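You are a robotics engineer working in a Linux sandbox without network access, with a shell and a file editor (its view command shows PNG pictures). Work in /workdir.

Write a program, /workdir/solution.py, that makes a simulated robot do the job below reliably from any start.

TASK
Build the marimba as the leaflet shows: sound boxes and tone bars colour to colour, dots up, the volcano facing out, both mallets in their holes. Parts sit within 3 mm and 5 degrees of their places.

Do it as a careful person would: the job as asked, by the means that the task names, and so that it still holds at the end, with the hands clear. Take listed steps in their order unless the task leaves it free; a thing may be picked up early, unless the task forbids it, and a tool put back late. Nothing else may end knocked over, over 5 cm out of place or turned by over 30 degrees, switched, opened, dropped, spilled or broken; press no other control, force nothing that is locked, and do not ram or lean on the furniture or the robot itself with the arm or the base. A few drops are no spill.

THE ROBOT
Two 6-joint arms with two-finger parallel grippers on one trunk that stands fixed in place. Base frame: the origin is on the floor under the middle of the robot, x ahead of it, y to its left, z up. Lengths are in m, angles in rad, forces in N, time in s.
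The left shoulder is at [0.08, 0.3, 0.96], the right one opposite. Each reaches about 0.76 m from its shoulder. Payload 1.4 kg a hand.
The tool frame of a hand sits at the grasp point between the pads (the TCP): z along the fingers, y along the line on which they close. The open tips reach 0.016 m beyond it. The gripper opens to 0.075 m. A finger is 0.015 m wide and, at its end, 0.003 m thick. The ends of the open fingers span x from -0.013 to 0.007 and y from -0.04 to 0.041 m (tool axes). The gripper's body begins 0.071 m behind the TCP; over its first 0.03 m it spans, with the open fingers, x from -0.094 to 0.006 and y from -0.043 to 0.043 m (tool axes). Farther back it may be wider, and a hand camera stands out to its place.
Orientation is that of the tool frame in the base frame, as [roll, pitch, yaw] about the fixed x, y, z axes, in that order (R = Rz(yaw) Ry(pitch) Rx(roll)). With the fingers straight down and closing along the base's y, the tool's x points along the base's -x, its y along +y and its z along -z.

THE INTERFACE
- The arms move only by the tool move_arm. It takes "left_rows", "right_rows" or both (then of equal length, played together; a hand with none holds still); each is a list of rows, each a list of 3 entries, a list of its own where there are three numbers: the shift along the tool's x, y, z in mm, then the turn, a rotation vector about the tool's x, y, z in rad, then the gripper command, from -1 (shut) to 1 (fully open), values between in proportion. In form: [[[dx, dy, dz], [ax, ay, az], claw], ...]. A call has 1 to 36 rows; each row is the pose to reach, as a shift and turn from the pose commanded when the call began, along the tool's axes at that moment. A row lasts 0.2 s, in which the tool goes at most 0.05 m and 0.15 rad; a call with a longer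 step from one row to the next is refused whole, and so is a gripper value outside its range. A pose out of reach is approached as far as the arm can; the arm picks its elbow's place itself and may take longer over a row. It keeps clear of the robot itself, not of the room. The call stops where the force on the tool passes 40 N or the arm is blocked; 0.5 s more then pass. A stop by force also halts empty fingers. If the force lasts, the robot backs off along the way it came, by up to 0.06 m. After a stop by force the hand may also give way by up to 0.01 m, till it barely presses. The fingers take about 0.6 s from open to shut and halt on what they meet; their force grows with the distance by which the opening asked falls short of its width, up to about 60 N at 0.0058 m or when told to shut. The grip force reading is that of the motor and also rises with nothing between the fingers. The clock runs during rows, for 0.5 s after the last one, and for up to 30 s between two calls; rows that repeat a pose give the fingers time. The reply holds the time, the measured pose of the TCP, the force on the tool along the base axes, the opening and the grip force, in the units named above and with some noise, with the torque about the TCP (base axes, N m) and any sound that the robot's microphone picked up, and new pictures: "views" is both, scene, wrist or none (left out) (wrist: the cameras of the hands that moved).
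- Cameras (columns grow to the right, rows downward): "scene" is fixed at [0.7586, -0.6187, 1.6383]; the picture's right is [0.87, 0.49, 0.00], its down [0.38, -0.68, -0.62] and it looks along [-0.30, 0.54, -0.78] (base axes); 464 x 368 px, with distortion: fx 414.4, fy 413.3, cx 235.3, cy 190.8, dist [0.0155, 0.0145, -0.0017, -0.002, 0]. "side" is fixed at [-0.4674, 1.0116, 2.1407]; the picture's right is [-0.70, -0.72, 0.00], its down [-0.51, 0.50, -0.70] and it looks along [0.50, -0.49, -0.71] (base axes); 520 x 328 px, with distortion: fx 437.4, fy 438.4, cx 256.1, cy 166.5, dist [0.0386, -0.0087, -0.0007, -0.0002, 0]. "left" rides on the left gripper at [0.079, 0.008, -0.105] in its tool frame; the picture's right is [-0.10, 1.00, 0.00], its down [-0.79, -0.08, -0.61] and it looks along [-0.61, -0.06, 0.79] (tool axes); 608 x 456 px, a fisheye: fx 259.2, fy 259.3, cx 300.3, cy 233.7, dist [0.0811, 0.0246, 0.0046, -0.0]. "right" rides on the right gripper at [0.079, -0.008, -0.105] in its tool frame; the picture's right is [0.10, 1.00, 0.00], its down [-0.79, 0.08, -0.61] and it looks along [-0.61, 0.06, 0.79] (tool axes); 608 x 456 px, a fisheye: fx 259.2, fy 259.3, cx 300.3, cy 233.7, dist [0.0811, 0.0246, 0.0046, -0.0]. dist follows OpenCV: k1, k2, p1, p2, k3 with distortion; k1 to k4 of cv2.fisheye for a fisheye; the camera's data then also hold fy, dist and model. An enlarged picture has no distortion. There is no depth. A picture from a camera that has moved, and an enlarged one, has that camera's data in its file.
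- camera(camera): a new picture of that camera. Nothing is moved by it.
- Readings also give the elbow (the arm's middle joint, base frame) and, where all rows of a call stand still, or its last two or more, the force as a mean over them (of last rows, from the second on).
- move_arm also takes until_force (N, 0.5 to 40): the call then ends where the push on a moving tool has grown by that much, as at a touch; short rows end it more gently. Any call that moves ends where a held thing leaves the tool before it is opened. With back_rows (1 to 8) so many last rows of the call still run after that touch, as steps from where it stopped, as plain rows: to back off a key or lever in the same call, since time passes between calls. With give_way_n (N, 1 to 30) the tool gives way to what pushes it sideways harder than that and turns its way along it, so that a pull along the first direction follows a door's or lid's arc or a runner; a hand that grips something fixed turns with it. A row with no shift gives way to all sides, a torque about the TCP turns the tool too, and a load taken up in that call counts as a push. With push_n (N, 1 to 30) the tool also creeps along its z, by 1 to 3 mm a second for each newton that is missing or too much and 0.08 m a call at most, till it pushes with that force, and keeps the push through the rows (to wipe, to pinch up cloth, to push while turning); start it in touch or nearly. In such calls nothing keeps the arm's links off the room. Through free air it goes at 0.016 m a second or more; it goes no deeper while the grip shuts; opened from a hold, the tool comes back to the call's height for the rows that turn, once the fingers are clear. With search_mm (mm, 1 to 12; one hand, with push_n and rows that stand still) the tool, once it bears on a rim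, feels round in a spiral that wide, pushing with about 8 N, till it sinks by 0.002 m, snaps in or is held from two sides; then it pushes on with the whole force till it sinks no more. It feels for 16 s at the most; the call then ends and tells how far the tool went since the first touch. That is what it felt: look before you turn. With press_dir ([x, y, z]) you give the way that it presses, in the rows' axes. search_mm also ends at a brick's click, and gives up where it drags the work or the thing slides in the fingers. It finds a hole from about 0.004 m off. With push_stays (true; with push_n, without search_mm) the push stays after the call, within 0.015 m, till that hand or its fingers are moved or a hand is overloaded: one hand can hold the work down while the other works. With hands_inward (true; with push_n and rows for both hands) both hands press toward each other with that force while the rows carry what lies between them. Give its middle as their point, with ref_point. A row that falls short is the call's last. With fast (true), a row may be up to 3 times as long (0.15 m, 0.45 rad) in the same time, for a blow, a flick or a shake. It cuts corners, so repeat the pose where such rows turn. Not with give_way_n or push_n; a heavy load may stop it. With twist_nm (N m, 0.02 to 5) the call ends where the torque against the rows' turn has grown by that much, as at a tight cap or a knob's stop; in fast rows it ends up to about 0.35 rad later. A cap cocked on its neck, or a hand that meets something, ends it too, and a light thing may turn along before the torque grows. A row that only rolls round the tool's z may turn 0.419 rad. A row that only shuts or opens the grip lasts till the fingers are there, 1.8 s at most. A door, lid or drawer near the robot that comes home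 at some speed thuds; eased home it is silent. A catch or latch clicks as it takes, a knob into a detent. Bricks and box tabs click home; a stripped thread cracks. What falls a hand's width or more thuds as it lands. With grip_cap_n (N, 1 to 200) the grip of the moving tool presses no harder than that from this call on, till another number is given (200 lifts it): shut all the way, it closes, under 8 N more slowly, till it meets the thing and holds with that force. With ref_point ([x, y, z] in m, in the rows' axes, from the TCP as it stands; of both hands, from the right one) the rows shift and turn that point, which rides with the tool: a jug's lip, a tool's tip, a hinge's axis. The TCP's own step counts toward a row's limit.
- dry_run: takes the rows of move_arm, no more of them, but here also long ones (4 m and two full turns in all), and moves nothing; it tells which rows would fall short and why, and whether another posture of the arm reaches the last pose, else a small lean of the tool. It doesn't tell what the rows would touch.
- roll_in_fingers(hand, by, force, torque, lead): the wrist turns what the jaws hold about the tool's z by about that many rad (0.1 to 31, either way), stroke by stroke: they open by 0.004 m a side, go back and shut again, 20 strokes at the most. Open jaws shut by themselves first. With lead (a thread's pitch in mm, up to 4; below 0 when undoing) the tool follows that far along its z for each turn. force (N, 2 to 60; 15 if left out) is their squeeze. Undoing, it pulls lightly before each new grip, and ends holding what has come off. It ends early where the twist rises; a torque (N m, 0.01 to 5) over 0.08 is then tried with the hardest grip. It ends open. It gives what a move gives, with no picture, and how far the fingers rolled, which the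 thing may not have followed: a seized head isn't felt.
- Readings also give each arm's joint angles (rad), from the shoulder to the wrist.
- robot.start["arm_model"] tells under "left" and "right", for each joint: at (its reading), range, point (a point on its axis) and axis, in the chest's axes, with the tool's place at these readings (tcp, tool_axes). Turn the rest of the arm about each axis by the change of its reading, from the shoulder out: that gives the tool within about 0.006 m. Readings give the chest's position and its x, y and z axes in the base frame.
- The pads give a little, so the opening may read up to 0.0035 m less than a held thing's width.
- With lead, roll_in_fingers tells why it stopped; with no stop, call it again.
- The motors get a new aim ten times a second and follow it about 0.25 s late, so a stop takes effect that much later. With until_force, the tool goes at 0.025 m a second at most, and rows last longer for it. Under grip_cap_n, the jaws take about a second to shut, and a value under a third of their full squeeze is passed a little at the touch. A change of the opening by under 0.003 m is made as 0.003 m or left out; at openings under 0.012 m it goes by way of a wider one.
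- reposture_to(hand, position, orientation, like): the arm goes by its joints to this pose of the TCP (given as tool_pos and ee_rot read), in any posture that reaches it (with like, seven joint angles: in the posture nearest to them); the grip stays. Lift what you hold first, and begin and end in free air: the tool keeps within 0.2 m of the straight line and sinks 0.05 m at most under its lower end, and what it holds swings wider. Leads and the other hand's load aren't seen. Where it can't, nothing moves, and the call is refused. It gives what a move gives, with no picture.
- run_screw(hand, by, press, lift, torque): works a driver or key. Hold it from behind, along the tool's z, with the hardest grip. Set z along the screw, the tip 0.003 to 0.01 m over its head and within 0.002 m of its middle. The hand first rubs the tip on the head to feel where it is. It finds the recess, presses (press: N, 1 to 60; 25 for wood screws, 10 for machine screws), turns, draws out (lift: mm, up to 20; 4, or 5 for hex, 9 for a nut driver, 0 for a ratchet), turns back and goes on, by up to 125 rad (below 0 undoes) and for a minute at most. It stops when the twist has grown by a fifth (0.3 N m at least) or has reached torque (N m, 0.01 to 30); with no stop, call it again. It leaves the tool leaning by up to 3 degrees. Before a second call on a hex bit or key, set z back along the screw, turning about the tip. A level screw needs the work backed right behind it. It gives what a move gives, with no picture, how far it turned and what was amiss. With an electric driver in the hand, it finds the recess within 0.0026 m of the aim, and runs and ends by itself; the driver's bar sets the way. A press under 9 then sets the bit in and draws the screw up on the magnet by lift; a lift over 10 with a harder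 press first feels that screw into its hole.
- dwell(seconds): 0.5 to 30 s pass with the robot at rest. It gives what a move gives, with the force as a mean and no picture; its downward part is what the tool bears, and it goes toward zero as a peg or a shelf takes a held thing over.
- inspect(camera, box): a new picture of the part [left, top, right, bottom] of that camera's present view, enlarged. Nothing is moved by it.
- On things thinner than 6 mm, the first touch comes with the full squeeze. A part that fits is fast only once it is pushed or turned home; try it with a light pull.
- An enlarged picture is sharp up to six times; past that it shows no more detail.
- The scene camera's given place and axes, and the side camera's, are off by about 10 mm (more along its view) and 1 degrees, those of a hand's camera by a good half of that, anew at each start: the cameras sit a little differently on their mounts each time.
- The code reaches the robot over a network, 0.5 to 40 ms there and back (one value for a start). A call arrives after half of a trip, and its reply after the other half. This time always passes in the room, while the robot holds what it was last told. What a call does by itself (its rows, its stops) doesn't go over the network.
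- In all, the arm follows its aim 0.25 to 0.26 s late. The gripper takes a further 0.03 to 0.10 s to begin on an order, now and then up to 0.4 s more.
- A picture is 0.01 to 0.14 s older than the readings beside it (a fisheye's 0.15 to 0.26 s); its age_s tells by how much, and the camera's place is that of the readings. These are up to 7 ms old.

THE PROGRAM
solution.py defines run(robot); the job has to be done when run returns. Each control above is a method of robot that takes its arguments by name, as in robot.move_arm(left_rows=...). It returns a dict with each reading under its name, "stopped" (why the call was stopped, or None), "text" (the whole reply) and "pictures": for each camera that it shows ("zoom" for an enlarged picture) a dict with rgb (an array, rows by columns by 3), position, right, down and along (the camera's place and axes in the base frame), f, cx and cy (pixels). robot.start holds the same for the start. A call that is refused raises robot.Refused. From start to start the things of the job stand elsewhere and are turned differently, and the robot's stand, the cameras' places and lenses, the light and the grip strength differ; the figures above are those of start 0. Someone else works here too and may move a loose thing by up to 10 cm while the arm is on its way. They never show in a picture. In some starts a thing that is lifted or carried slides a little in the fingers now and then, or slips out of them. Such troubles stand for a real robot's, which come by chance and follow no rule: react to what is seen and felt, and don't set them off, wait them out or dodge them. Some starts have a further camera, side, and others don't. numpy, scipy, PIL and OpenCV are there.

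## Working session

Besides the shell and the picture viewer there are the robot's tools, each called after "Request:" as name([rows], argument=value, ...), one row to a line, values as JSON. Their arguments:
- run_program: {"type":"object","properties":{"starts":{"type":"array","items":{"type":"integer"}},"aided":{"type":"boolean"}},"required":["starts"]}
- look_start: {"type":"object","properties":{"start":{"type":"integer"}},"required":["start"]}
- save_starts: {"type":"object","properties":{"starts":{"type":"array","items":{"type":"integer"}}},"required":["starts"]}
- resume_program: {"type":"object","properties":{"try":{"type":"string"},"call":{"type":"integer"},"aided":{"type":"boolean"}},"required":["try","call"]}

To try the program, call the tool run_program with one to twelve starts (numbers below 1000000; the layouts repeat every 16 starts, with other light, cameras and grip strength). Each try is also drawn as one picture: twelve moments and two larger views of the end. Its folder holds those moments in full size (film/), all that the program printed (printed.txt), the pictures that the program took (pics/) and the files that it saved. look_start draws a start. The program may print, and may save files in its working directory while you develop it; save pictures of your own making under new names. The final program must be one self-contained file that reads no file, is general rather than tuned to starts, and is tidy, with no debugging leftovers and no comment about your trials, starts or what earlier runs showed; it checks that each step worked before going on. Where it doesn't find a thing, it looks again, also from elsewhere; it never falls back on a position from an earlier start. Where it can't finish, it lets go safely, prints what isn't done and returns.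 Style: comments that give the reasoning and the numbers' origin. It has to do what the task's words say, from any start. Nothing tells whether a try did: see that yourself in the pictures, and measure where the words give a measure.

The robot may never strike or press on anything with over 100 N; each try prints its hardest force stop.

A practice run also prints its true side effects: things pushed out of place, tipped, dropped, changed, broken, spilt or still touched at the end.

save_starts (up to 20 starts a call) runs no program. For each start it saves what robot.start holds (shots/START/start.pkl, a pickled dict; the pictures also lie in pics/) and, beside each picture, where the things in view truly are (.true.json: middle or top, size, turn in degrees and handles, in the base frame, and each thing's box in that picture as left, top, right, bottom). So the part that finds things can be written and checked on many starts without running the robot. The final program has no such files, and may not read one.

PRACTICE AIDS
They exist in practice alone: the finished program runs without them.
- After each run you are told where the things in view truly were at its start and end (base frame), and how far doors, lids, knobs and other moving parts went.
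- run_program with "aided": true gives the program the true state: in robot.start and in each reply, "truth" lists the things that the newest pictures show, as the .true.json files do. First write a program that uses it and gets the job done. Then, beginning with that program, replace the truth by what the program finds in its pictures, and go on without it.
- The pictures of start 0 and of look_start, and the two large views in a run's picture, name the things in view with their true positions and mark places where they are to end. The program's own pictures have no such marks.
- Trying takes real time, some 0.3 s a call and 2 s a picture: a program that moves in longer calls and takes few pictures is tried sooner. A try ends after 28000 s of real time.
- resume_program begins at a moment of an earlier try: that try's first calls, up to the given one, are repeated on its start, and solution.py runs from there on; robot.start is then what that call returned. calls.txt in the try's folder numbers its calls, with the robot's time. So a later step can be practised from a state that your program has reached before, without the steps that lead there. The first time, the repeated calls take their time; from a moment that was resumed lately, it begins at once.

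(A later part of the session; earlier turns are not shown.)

```bash
cd /workdir && ls -la . src dev data && wc -l src/*.py dev/*.py
```

```text
.:
total 80
drwxr-xr-x 10 agent agent  4096 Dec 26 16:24 .
drwxr-xr-x 22 root  root   4096 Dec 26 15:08 ..
drwxr-xr-x  2 agent agent  4096 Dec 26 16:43 data
drwxr-xr-x  2 agent agent  4096 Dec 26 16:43 dev
drwxr-xr-x  2 agent agent  4096 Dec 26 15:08 pics
drwxr-xr-x 32 agent agent  4096 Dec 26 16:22 runs
drwxr-xr-x 18 agent agent  4096 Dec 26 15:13 shots
-rw-r--r--  1 agent agent 34122 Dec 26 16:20 solution.py
drwxr-xr-x  2 agent agent  4096 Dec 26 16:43 src
drwxr-xr-x  3 agent agent  4096 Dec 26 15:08 start0
drwxr-xr-x  2 agent agent  4096 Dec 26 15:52 v

data:
total 285504
drwxr-xr-x  2 agent agent     4096 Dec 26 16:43 .
drwxr-xr-x 10 agent agent     4096 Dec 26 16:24 ..
-rw-r--r--  1 agent agent 16121569 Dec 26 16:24 0.pkl
-rw-r--r--  1 agent agent 15558435 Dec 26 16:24 1.pkl
-rw-r--r--  1 agent agent 16312925 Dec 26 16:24 10.pkl
-rw-r--r--  1 agent agent 14518136 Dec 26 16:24 11.pkl
-rw-r--r--  1 agent agent 15828101 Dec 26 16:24 12.pkl
-rw-r--r--  1 agent agent 15677581 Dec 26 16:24 13.pkl
-rw-r--r--  1 agent agent 15541638 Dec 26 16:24 14.pkl
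-rw-r--r--  1 agent agent 15764785 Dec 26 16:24 15.pkl
-rw-r--r--  1 agent agent 14698488 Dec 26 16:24 2.pkl
-rw-r--r--  1 agent agent 16030918 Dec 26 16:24 3.pkl
-rw-r--r--  1 agent agent 15567142 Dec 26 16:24 4.pkl
-rw-r--r--  1 agent agent 15233391 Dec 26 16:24 5.pkl
-rw-r--r--  1 agent agent 14367033 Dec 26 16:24 6.pkl
-rw-r--r--  1 agent agent 15177416 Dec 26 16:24 7.pkl
-rw-r--r--  1 agent agent 15656831 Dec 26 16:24 8.pkl
-rw-r--r--  1 agent agent 15375542 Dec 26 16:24 9.pkl
-rw-r--r--  1 agent agent   425315 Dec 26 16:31 cal.pkl
-rw-r--r--  1 agent agent     4850 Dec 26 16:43 det0.pkl
-rw-r--r--  1 agent agent    42382 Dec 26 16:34 known.pkl
-rw-r--r--  1 agent agent 44407078 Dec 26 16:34 pix.pkl

dev:
total 144
drwxr-xr-x  2 agent agent 4096 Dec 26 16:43 .
drwxr-xr-x 10 agent agent 4096 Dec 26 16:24 ..
-rw-r--r--  1 agent agent  323 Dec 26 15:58 build.py
-rw-r--r--  1 agent agent 2481 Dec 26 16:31 c1.py
-rw-r--r--  1 agent agent 1752 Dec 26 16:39 c10.py
-rw-r--r--  1 agent agent 1712 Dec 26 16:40 c11.py
-rw-r--r--  1 agent agent  257 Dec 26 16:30 c2.py
-rw-r--r--  1 agent agent 1577 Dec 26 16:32 c3.py
-rw-r--r--  1 agent agent 1802 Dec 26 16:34 c4.py
-rw-r--r--  1 agent agent  946 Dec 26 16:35 c5.py
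-rw-r--r--  1 agent agent  929 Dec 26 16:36 c6.py
-rw-r--r--  1 agent agent 1073 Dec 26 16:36 c7.py
-rw-r--r--  1 agent agent  628 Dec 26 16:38 c8.py
-rw-r--r--  1 agent agent 2066 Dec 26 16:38 c9.py
-rw-r--r--  1 agent agent 3403 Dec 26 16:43 d1.py
-rw-r--r--  1 agent agent 1835 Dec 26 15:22 kin.py
-rw-r--r--  1 agent agent 1723 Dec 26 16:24 lib.py
-rw-r--r--  1 agent agent 1300 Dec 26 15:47 m1.py
-rw-r--r--  1 agent agent 1396 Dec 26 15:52 m2.py
-rw-r--r--  1 agent agent 2787 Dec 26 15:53 m3.py
-rw-r--r--  1 agent agent 1176 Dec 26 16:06 m4.py
-rw-r--r--  1 agent agent 2199 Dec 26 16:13 m5.py
-rw-r--r--  1 agent agent 1694 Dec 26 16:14 m6.py
-rw-r--r--  1 agent agent  649 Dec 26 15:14 mont.py
-rw-r--r--  1 agent agent 6353 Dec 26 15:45 pmodels.py
-rw-r--r--  1 agent agent  450 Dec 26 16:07 spy.py
-rw-r--r--  1 agent agent 1462 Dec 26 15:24 stitch.py
-rw-r--r--  1 agent agent 2088 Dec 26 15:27 survey_base.py
-rw-r--r--  1 agent agent 1011 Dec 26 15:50 top.py
-rw-r--r--  1 agent agent 4194 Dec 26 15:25 tri.py
-rw-r--r--  1 agent agent  179 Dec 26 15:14 truth.py
-rw-r--r--  1 agent agent 2114 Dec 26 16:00 x1.py
-rw-r--r--  1 agent agent 1766 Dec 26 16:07 x2.py
-rw-r--r--  1 agent agent 1736 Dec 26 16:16 x3.py

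src:
total 72
drwxr-xr-x  2 agent agent  4096 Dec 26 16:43 .
drwxr-xr-x 10 agent agent  4096 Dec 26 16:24 ..
-rw-r--r--  1 agent agent  2524 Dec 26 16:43 a_geom.py
-rw-r--r--  1 agent agent 10830 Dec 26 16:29 b_shape.py
-rw-r--r--  1 agent agent  7514 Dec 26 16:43 c_models.py
-rw-r--r--  1 agent agent 15600 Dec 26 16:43 d_fit.py
-rw-r--r--  1 agent agent 12138 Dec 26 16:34 e_arm.py
-rw-r--r--  1 agent agent  8514 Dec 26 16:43 f_find.py
   102 src/a_geom.py
   195 src/b_shape.py
   140 src/c_models.py
   292 src/d_fit.py
   235 src/e_arm.py
   147 src/f_find.py
     5 dev/build.py
    44 dev/c1.py
    24 dev/c10.py
    25 dev/c11.py
     6 dev/c2.py
    28 dev/c3.py
    32 dev/c4.py
    17 dev/c5.py
    16 dev/c6.py
    13 dev/c7.py
     9 dev/c8.py
    25 dev/c9.py
    49 dev/d1.py
    37 dev/kin.py
    29 dev/lib.py
    23 dev/m1.py
    25 dev/m2.py
    40 dev/m3.py
    20 dev/m4.py
    26 dev/m5.py
    22 dev/m6.py
    12 dev/mont.py
    84 dev/pmodels.py
     9 dev/spy.py
    20 dev/stitch.py
    30 dev/survey_base.py
    15 dev/top.py
    59 dev/tri.py
     6 dev/truth.py
    38 dev/x1.py
    30 dev/x2.py
    23 dev/x3.py
  1952 total
```

```bash
cd /workdir && cat src/a_geom.py src/b_shape.py src/c_models.py
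```

```text
import itertools

import cv2
import numpy as np
from scipy.ndimage import gaussian_filter
from scipy.spatial import ConvexHull
from scipy.spatial.transform import Rotation

# ======================================================================================
# Rigid motions
# ======================================================================================

MM = 1e-3
DEG = np.pi / 180
UP = np.array([0.0, 0.0, 1.0])


def turn_about(axis, angle):
    """Rotation matrices about the x, y or z axis (0, 1, 2); angle may be an array."""
    angle = np.asarray(angle, float)
    R = np.zeros(angle.shape + (3, 3))
    i, j = (axis + 1) % 3, (axis + 2) % 3
    R[..., axis, axis] = 1
    R[..., i, i] = R[..., j, j] = np.cos(angle)
    R[..., j, i] = np.sin(angle)
    R[..., i, j] = -np.sin(angle)
    return R


def rx(angle):
    return turn_about(0, angle)


def ry(angle):
    return turn_about(1, angle)


def rz(angle):
    return turn_about(2, angle)


def pose(R=np.eye(3), p=(0, 0, 0)):
    """4 x 4 poses from rotations and positions; either may be a stack."""
    R, p = np.asarray(R, float), np.asarray(p, float)
    T = np.zeros(np.broadcast_shapes(R.shape[:-2], p.shape[:-1]) + (4, 4))
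    T[..., :3, :3], T[..., :3, 3], T[..., 3, 3] = R, p, 1
    return T


def shift(p):
    return pose(p=p)


def inv(T):
    Rt = np.swapaxes(T[..., :3, :3], -1, -2)
    return pose(Rt, -(Rt @ T[..., :3, 3:])[..., 0])


def carry(T, points):
    """Points (n, 3) of a body, seen from where the body has the pose or poses T."""
    return np.asarray(points) @ np.swapaxes(T[..., :3, :3], -1, -2) + T[..., None, :3, 3]


def spot(T, point):
    return T[..., :3, :3] @ np.asarray(point, float) + T[..., :3, 3]


def rexp(v):
    return Rotation.from_rotvec(v).as_matrix()


def rlog(R):
    return Rotation.from_matrix(R).as_rotvec()


def norm(v):
    return np.linalg.norm(v, axis=-1)


def unit(v):
    v = np.asarray(v, float)
    return v / np.maximum(norm(v), 1e-12)[..., None]


def gap(A, B):
    """Distance and angle between two poses."""
    return norm(A[:3, 3] - B[:3, 3]), norm(rlog(A[:3, :3].T @ B[:3, :3]))


def blend(A, B, shares):
    """Poses on the straight way from A to B."""
    shares = np.asarray(shares, float)[..., None]
    turn = rlog(A[:3, :3].T @ B[:3, :3])
    return pose(A[:3, :3] @ rexp(shares * turn), A[:3, 3] + shares * (B[:3, 3] - A[:3, 3]))


def heading(T):
    return np.arctan2(T[1, 0], T[0, 0])


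def grid(*axes):
    return np.array(list(itertools.product(*axes)), float)
# ======================================================================================
# Shapes: unions of convex pieces, which can be hit by rays and whose edges can be sought
# ======================================================================================

# What a surface is made of, with its usual sRGB colour where the table looks mid grey.
PAINTS = {
    "red": (200, 45, 38), "orange": (226, 128, 48), "yellow": (228, 200, 70), "green": (76, 168, 72),
    "teal": (58, 162, 150), "blue": (52, 86, 186), "purple": (122, 62, 170), "pink": (222, 140, 180),
    "wood": (186, 132, 72), "dark": (58, 34, 24), "felt": (52, 50, 46), "brass": (160, 105, 35),
    "bar": (140, 60, 42), "hole": (22, 12, 8), "cream": (216, 200, 148), "stick": (198, 160, 96),
    "head": (66, 52, 42), "robot": (50, 47, 47), "table": (150, 150, 148), "paper": (215, 215, 212),
    "pine": (28, 88, 44), "maroon": (120, 22, 18), "unknown": (150, 130, 110),
}
PAINT = {name: k for k, name in enumerate(PAINTS)}
COLOURS = list(PAINTS)[:8]
EDGE_STEP = 1.5 * MM


def cuboid(xs, ys, zs):
    return grid(xs, ys, zs)


def frustum(*levels):
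    """Rectangles (half x, half y, z) round the z axis."""
    return np.vstack([grid((-x, x), (-y, y), (z,)) for x, y, z in levels])


def lathe(x, y, levels, sides=12):
    """Circles (radius, z) round an upright axis, as polygons of the same mean radius."""
    a = (np.arange(sides) + 0.5) * 2 * np.pi / sides
    grow = 2 / (1 + np.cos(np.pi / sides))
    return np.vstack([np.c_[x + r * grow * np.cos(a), y + r * grow * np.sin(a), np.full(sides, z)]
                      for r, z in levels])


def rod(start, end, radius, sides=10):
    along = unit(np.subtract(end, start))
    across = unit(np.cross(along, np.eye(3)[np.abs(along).argmin()]))
    levels = [(radius, 0), (radius, norm(np.subtract(end, start)))]
    return lathe(0, 0, levels, sides) @ [across, np.cross(along, across), along] + start


class Shape:
    """pieces: (corners in mm, paint[, "round" or "mute"]). Of a round piece only the outline
    and the sharp rims show as edges; a mute piece hides things but its edges aren't sought.
    blocks: the coarser six-sided solids that moves keep clear of; the pieces if left out."""

    def __init__(self, pieces, blocks=None):
        self.corners = [np.asarray(piece[0], float) * MM for piece in pieces]
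        self.paints = np.array([PAINT[piece[1]] for piece in pieces])
        planes = [self.faces(corners) for corners in self.corners]
        most = max(map(len, planes))
        padded = np.array([np.vstack([p, np.tile(p[0], (most - len(p), 1))]) for p in planes], np.float32)
        self.normals, self.offsets = padded[..., :3].copy(), padded[..., 3].copy()
        self.centres = np.array([(c.min(0) + c.max(0)) / 2 for c in self.corners], np.float32)
        self.radii = np.array([norm(c - m).max() for c, m in zip(self.corners, self.centres)], np.float32)
        everything = np.vstack(self.corners)
        self.low, self.high = everything.min(0), everything.max(0)
        self.middle, self.radius = (self.low + self.high) / 2, norm(self.high - self.low) / 2
        self.hull = everything[ConvexHull(everything).vertices]
        self.sample_edges(planes, [piece[2] if len(piece) > 2 else "" for piece in pieces])
        self.sample_skin()
        self.blocks = np.array([c for c in self.corners if len(c) == 8]) if blocks is None else np.array(blocks) * MM

    @staticmethod
    def faces(corners):
        found = []
        for plane in ConvexHull(corners).equations:
            if not any(np.abs(plane - other).max() < 1e-5 for other in found):
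                found.append(plane)
        return np.array(found)

    def sample_edges(self, planes, styles):
        rows = []
        for k, (corners, faces, style) in enumerate(zip(self.corners, planes, styles)):
            if style == "mute":
                continue
            on = np.abs(corners @ faces[:, :3].T + faces[:, 3]) < 1e-6
            for i, j in zip(*np.nonzero(np.triu(on.astype(int) @ on.T >= 2, 1))):
                first, second = faces[on[i] & on[j], :3][:2]
                length = norm(corners[j] - corners[i])
                count = int(round(length / EDGE_STEP + 0.1))
                soft = style == "round" and first @ second > 0.68
                for share in (np.arange(count) + 0.5) / max(count, 1):
                    rows.append([*(corners[i] + share * (corners[j] - corners[i])),
                                 *(corners[j] - corners[i]) / length, *first, *second, soft, k, i, j, share])
        rows = np.array(rows).reshape(-1, 17)
        outside = rows[:, :3] + 0.2 * MM * unit(rows[:, 6:9] + rows[:, 9:12])
        rows = rows[self.depth_inside(outside) < 0]
        # In random order, so that any leading share of the samples is spread over all the edges.
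        rows = rows[np.random.default_rng(0).permutation(len(rows))]
        self.edge_points, self.edge_ways = rows[:, :3], rows[:, 3:6]
        self.edge_faces, self.edge_soft = rows[:, 6:12].reshape(-1, 2, 3), rows[:, 12] > 0
        self.edge_source = rows[:, 13:]

    def sample_skin(self, count=4000):
        """Points spread evenly over the outside, in random order, with their normals and paints."""
        hulls = [ConvexHull(corners) for corners in self.corners]
        triangles = np.vstack([hull.points[hull.simplices] for hull in hulls])
        normals = np.vstack([hull.equations[:, :3] for hull in hulls])
        paints = np.repeat(self.paints, [len(hull.simplices) for hull in hulls])
        areas = norm(np.cross(triangles[:, 1] - triangles[:, 0], triangles[:, 2] - triangles[:, 0])) / 2
        rng = np.random.default_rng(0)
        chosen = rng.choice(len(areas), count, p=areas / areas.sum())
        points = np.einsum("nk,nkc->nc", rng.dirichlet([1, 1, 1], count), triangles[chosen])
        bare = self.depth_inside(points + 0.03 * MM * normals[chosen]) < 0
        self.skin, self.skin_normals, self.skin_paints = points[bare], normals[chosen[bare]], paints[chosen[bare]]
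        self.area = areas.sum() * bare.mean()

    def depth_inside(self, points):
        """How deep each point lies in the shape; below zero outside."""
        return np.max([-(points @ n.T + d).max(1) for n, d in zip(self.normals, self.offsets)], 0)

    def cast(self, origin, rays):
        """For the unit rays that hit: their index, the distance, the piece and the face's normal."""
        origin, rays = origin.astype(np.float32), rays.astype(np.float32)
        towards = self.centres - origin
        along = rays @ towards.T
        ray, piece = np.nonzero((along ** 2 > (towards ** 2).sum(1) - self.radii ** 2) & (along > -self.radii))
        slope = np.einsum("pkc,pc->pk", self.normals[piece], rays[ray])
        slope[np.abs(slope) < 1e-9] = 1e-9
        reach = -(self.normals @ origin + self.offsets)[piece] / slope
        entries = np.where(slope < 0, reach, -np.inf)
        face, entry = entries.argmax(1), entries.max(1)
        hits = np.nonzero((entry < np.where(slope > 0, reach, np.inf).min(1)) & (entry > 0))[0]
        hits = hits[np.argsort(entry[hits])]
        hits = hits[np.unique(ray[hits], return_index=True)[1]]
        return ray[hits], entry[hits], piece[hits], self.normals[piece[hits], face[hits]]


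class Thing:
    """A shape at a pose in the base frame."""

    def __init__(self, name, shape, T):
        self.name, self.shape, self.T = name, shape, T

    @property
    def centre(self):
        return spot(self.T, self.shape.middle)


def trace(origin, rays, things):
    """What each ray meets first: distance, index of the thing (-1: none), paint, normal."""
    depth, owner = np.full(len(rays), 9.0), np.full(len(rays), -1)
    paint, normal = np.full(len(rays), PAINT["unknown"]), np.tile(UP, (len(rays), 1))
    for k, thing in enumerate(things):
        towards, R = thing.centre - origin, thing.T[:3, :3]
        along = rays @ towards
        near = np.nonzero((along ** 2 > towards @ towards - thing.shape.radius ** 2)
                          & (along > -thing.shape.radius))[0]
        if len(near):
            ray, distance, piece, face = thing.shape.cast((origin - thing.T[:3, 3]) @ R, rays[near] @ R)
            first = distance < depth[near[ray]]
            ray = near[ray[first]]
            depth[ray], owner[ray] = distance[first], k
            paint[ray], normal[ray] = thing.shape.paints[piece[first]], face[first] @ R.T
    return depth, owner, paint, normal


def block_axes(corners):
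    """The six face normals and the three edge directions of blocks (n, 8, 3)."""
    c = corners.reshape(-1, 2, 2, 2, 3)
    faces = np.stack([c[:, 0], c[:, 1], c[:, :, 0], c[:, :, 1], c[:, :, :, 0], c[:, :, :, 1]], 1)
    normals = np.cross(faces[:, :, 1, 1] - faces[:, :, 0, 0], faces[:, :, 1, 0] - faces[:, :, 0, 1])
    return unit(normals), unit((faces[:, 1::2] - faces[:, ::2]).sum((2, 3)))


def clearance(moving, fixed, enough, pads=0.0):
    """For each of several placings (p, n, 8, 3) of some blocks, their least distance from the fixed
    blocks (m, 8, 3), or (p, m, 8, 3) if those differ too, less each moving block's pad. It is the
    widest gap along any separating axis: below zero in an overlap, and never more than `enough`."""
    moving, fixed = np.asarray(moving, np.float32), np.asarray(fixed, np.float32)
    pads, least = np.broadcast_to(pads, moving.shape[1]), np.full(len(moving), float(enough))
    low, high = moving.min(2) - (pads + enough)[:, None], moving.max(2) + (pads + enough)[:, None]
    if fixed.ndim == 3 and len(moving):
        fixed = fixed[((fixed.max(1) > low.min((0, 1))) & (fixed.min(1) < high.max((0, 1)))).all(1)]
    near, bottom, top = True, fixed.min(-2)[..., None, :, :], fixed.max(-2)[..., None, :, :]
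    for axis in range(3):
        near = near & (low[..., axis, None] < top[..., axis]) & (high[..., axis, None] > bottom[..., axis])
    pairs = np.array(np.nonzero(near))
    for start in range(0, pairs.shape[1], 4000):
        placing, own, other = pairs[:, start:start + 4000]
        first, second = moving[placing, own], fixed[other] if fixed.ndim == 3 else fixed[placing, other]
        (normals_1, edges_1), (normals_2, edges_2) = block_axes(first), block_axes(second)
        crossed = unit(np.cross(edges_1[:, :, None], edges_2[:, None]).reshape(-1, 9, 3) + [0, 0, 1e-6])
        axes = np.swapaxes(np.concatenate([normals_1, normals_2, crossed], 1), 1, 2).astype(np.float32)
        first, second = first @ axes, second @ axes
        gaps = np.maximum(first.min(1) - second.max(1), second.min(1) - first.max(1)).max(1)
        np.minimum.at(least, placing, gaps - pads[own])
    return least


def blocks_at(blocks, T):
    """Blocks (n, 8, 3) of a body at one pose or several."""
    return carry(T, blocks.reshape(-1, 3)).reshape(T.shape[:-2] + blocks.shape)
# ======================================================================================
# The kit, the furniture and the robot's own links, in mm, as measured in pictures of them
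# ======================================================================================

TABLE_TOP = 0.74
DECK, RAIL, PIN_TOP, SILL = 117.0, 142.5, 161.0, 73.0
FINGER_TIP = 12.0


def slot_x(k):
    """Where note k (0: red) sits along the frame: red at the tall wall, pink at the mallets' block."""
    return (k - 3.5) * 46


def bar_length(k):
    return 190 - 9 * k


def box_length(k):
    return 120 - 7 * k


def rail_y(x):
    """The rails run under the bars' nodes, which lie 0.224 of a bar's length from its ends."""
    return 0.276 * bar_length(x / 46 + 3.5)


def slotted(ends, middles, half_x, half_y, zs):
    """The webs of a plate between a row of slots."""
    xs = [ends[0]] + [x + side * half_x for x in middles for side in (-1, 1)] + [ends[1]]
    return [(cuboid(span, (-half_y, half_y), zs), "wood") for span in zip(xs[::2], xs[1::2])]


def disc(x, y, z, radius, paint):
    return lathe(x, y, [(radius, z), (radius, z + 0.1)], 14), paint, "round"


def frame_shape():
    """x runs from the tall wall to the block; the panel's guides are on the -y side."""
    wall, deck_z = cuboid((-219, -201), (-84.5, 84.5), (0, RAIL)), (DECK - 9.5, DECK)
    pieces = [(wall, "dark"), (cuboid((-92, 92), (-89.4, -70), (SILL - 7, SILL)), "dark")]
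    pieces += [(cuboid((200, 241.5), (-70, 70), zs), "dark") for zs in ((83, DECK), (0, 27.5))]
    pieces += slotted((-201, 200), slot_x(np.arange(8)), 14.7, 18.7, deck_z)
    blocks = [wall, pieces[1][0], cuboid((200, 241.5), (-70, 70), (0, DECK)), cuboid((-201, 200), (-70, 70), deck_z)]
    for s in (-1, 1):
        rail = np.array([(x, s * rail_y(x) + dy, z) for x in (-201, 200) for dy in (-5.3, 5.3) for z in (DECK, RAIL)])
        felt = np.c_[rail[:, :2], np.tile([RAIL, RAIL + 0.05], 4)]
        stretcher = cuboid((-201, 200), (s * 50, s * 66), (8, 24))
        pieces += [(rail, "wood"), (felt, "felt"), (stretcher, "dark"), disc(222, s * 32, DECK, 4.8, "hole"),
                   (cuboid((-201, 200), (s * 18.7, s * 70), deck_z), "wood"),
                   (cuboid((200, 241.5), (s * 52, s * 70), (27.5, 83)), "dark"),
                   (cuboid((s * 81.7, s * 92), (-89.4, -70), (SILL, DECK)), "dark")]
        pieces += [(cuboid((s * 68.3, s * 81.7), ys, (SILL, DECK)), "dark") for ys in ((-89.4, -86), (-76.6, -70))]
        blocks += [rail, stretcher, cuboid((s * 68, s * 92), (-89.4, -70), (SILL, DECK))]
        for x in slot_x(np.arange(8)):
            y = s * rail_y(x)
            pieces.append((lathe(x, y, [(2.3, RAIL), (2.3, PIN_TOP - 4), (1.2, PIN_TOP - 0.5)], 8), "brass", "round"))
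            blocks.append(cuboid((x - 2.5, x + 2.5), (y - 2.5, y + 2.5), (RAIL, PIN_TOP)))
    return Shape(pieces, blocks)


def rack_shape():
    pieces = [(cuboid((-240, 240), (-36, 36), (0, 6)), "wood")]
    pieces += slotted((-240, 240), (np.arange(8) - 3.5) * 50, 15.8, 19.9, (39, 49))
    for s in (-1, 1):
        pieces += [(cuboid((-240, 240), (s * 19.9, s * 30), (6, 49)), "wood"), disc(s * 222, 0, 49, 4.9, "hole")]
    return Shape(pieces, [pieces[0][0], cuboid((-240, 240), (-30, 30), (0, 49))])


def bar_shape(k):
    """The origin is in the middle, the dot on the +z side."""
    half = bar_length(k) / 2
    holes = [disc(0, s * rail_y(slot_x(k)), z, 3.5, "hole") for s in (-1, 1) for z in (6, -6.1)]
    return Shape([(cuboid((-15, 15), (-half, half), (-6, 6)), "bar"), disc(0, 0, 6, 10.7, COLOURS[k])] + holes)


def box_shape(k):
    """The origin is in the middle, the collar and the mouth at the +z end."""
    top, colour = box_length(k) / 2, COLOURS[k]
    collar = frustum((15, 23, top - 20), (15, 23, top))
    body = frustum((2.3, 3.3, -top), (14, 18.4, 20 - top), (14, 18.4, top - 20))
    band, mouth = frustum((14.1, 18.5, top - 48), (14.1, 18.5, top - 36)), frustum((10.6, 14.8, top), (10.6, 14.8, top + 0.1))
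    return Shape([(collar, colour), (body, "wood"), (band, colour), (mouth, "hole")], [collar, body[4:], body[:8]])


def panel_shape():
    """The origin is in the middle, the picture on the -y side."""
    def painted(outline, paint, style=""):
        return [(x, y, z) for x, z in outline for y in (-4.1, -4)], paint, style

    board = cuboid((-80, 80), (-4, 4), (-31, 31))
    return Shape([(board, "cream"), painted(grid((-78, 78), (-24, -14.5)), "maroon"),
                  painted([(-46.5, -11.5), (-12, 20.5), (-2.5, 20.5), (31.5, -11.5)], "pine"),
                  painted([(7.5, -11.5), (28.5, 8), (49.5, -11.5)], "pine"),
                  painted(lathe(41, 17.5, [(6, 0)])[:, :2], "red", "round")], [board])


def mallet_shape():
    """The origin is at the foot of the stick."""
    head = lathe(0, 0, [(8.5, 172), (12.8, 177), (12.8, 191), (7.5, 196)], 16)
    return Shape([(lathe(0, 0, [(3.9, 0), (3.9, 172)]), "stick", "round"), (head, "head", "round")],
                 [cuboid((-4, 4), (-4, 4), (0, 172)), cuboid((-12.5, 12.5), (-12.5, 12.5), (172, 196))])


def finger_shape(side):
    """Cross-sections (xs, ys, z) in the tool's frame with the jaws shut. What the hand's camera
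    can't see of a finger, its broad root, is only in the blocks, and so is some reserve."""
    def wedges(sections):
        rings = [grid(xs, ys, (z,)) * [1, side, 1] for xs, ys, z in sections]
        return [np.vstack(pair) for pair in zip(rings, rings[1:])]

    seen = wedges([((-4.6, 6), (-0.5, 3), FINGER_TIP), ((-28.7, 6), (0.9, 6.9), -12), ((-62, 6), (3, 23), -51),
                   ((-62, 6), (3.7, 25), -64)])
    blocks = wedges([((-5, 6.5), (0, 3.2), FINGER_TIP + 0.5), ((-30, 6.5), (0, 7.2), -12), ((-50, 6.5), (1, 16), -33),
                     ((-97, 6.5), (2, 23), -48), ((-97, 6.5), (3, 27), -66)])
    return Shape([(piece, "robot") for piece in seen], blocks)


def link_shape(*cuboids):
    return Shape([(cuboid(*spans), "robot", "mute") for spans in cuboids])


FRAME, RACK = frame_shape(), rack_shape()
BARS, BOXES = [bar_shape(k) for k in range(8)], [box_shape(k) for k in range(8)]
PANEL, MALLET = panel_shape(), mallet_shape()
STAND = Shape([(cuboid((-49.5, 49.5), ys, zs), "wood")
               for ys, zs in (((-25, 25), (0, 6)), ((-17.3, -4.8), (6, 24.6)), ((4.8, 17.3), (6, 24.6)))])
LEAFLET = Shape([([(x, y + dy, z) for x in (-210, 210) for y, z in ((0, 0), (149, 265)) for dy in (0, 2)], "paper")],
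                [[(x, y, z) for x in (-210, 210) for z, ys in ((0, (-1, 180)), (265, (148, 180))) for y in ys]])
TABLE = Shape([(cuboid((-359, 359), (-700, 700), (-30, 0)), "table")])
FINGERS = [finger_shape(side) for side in (-1, 1)]
# The hand is its plate, its round motor (two crossed blocks), the camera and the camera's stalk.
HAND = link_shape(((-94, 6), (-43, 43), (-87, -64)), ((-73, -15), (-18, 18), (-200, -87)),
                  ((-62, -26), (-29, 29), (-200, -87)), ((-85, -72), (-17, 17), (-109, -87)),
                  ((73, 101), (-22, 22), (-133, -103)), ((-15, 73), (-8, 8), (-124, -112)))
WRIST = link_shape(((-30, 30), (-36, 36), (44, 104)), ((30, 100), (-28, 28), (-28, 28)), ((0, 70), (-32, 32), (20, 74)))
FOREARM_LINK = link_shape(((-34, 34), (-38, 38), (-34, 34)), ((-90, -30), (-28, 28), (0, 230)))
UPPER_LINK = link_shape(((-30, 30), (-36, 36), (0, 264)))
TRUNK = link_shape(((-81, 162), (-433, 433), (805, 858)), ((-80, -20), (-30, 30), (858, 1500)),
                   ((20, 115), (255, 345), (858, 995)), ((20, 115), (-345, -255), (858, 995)))
```

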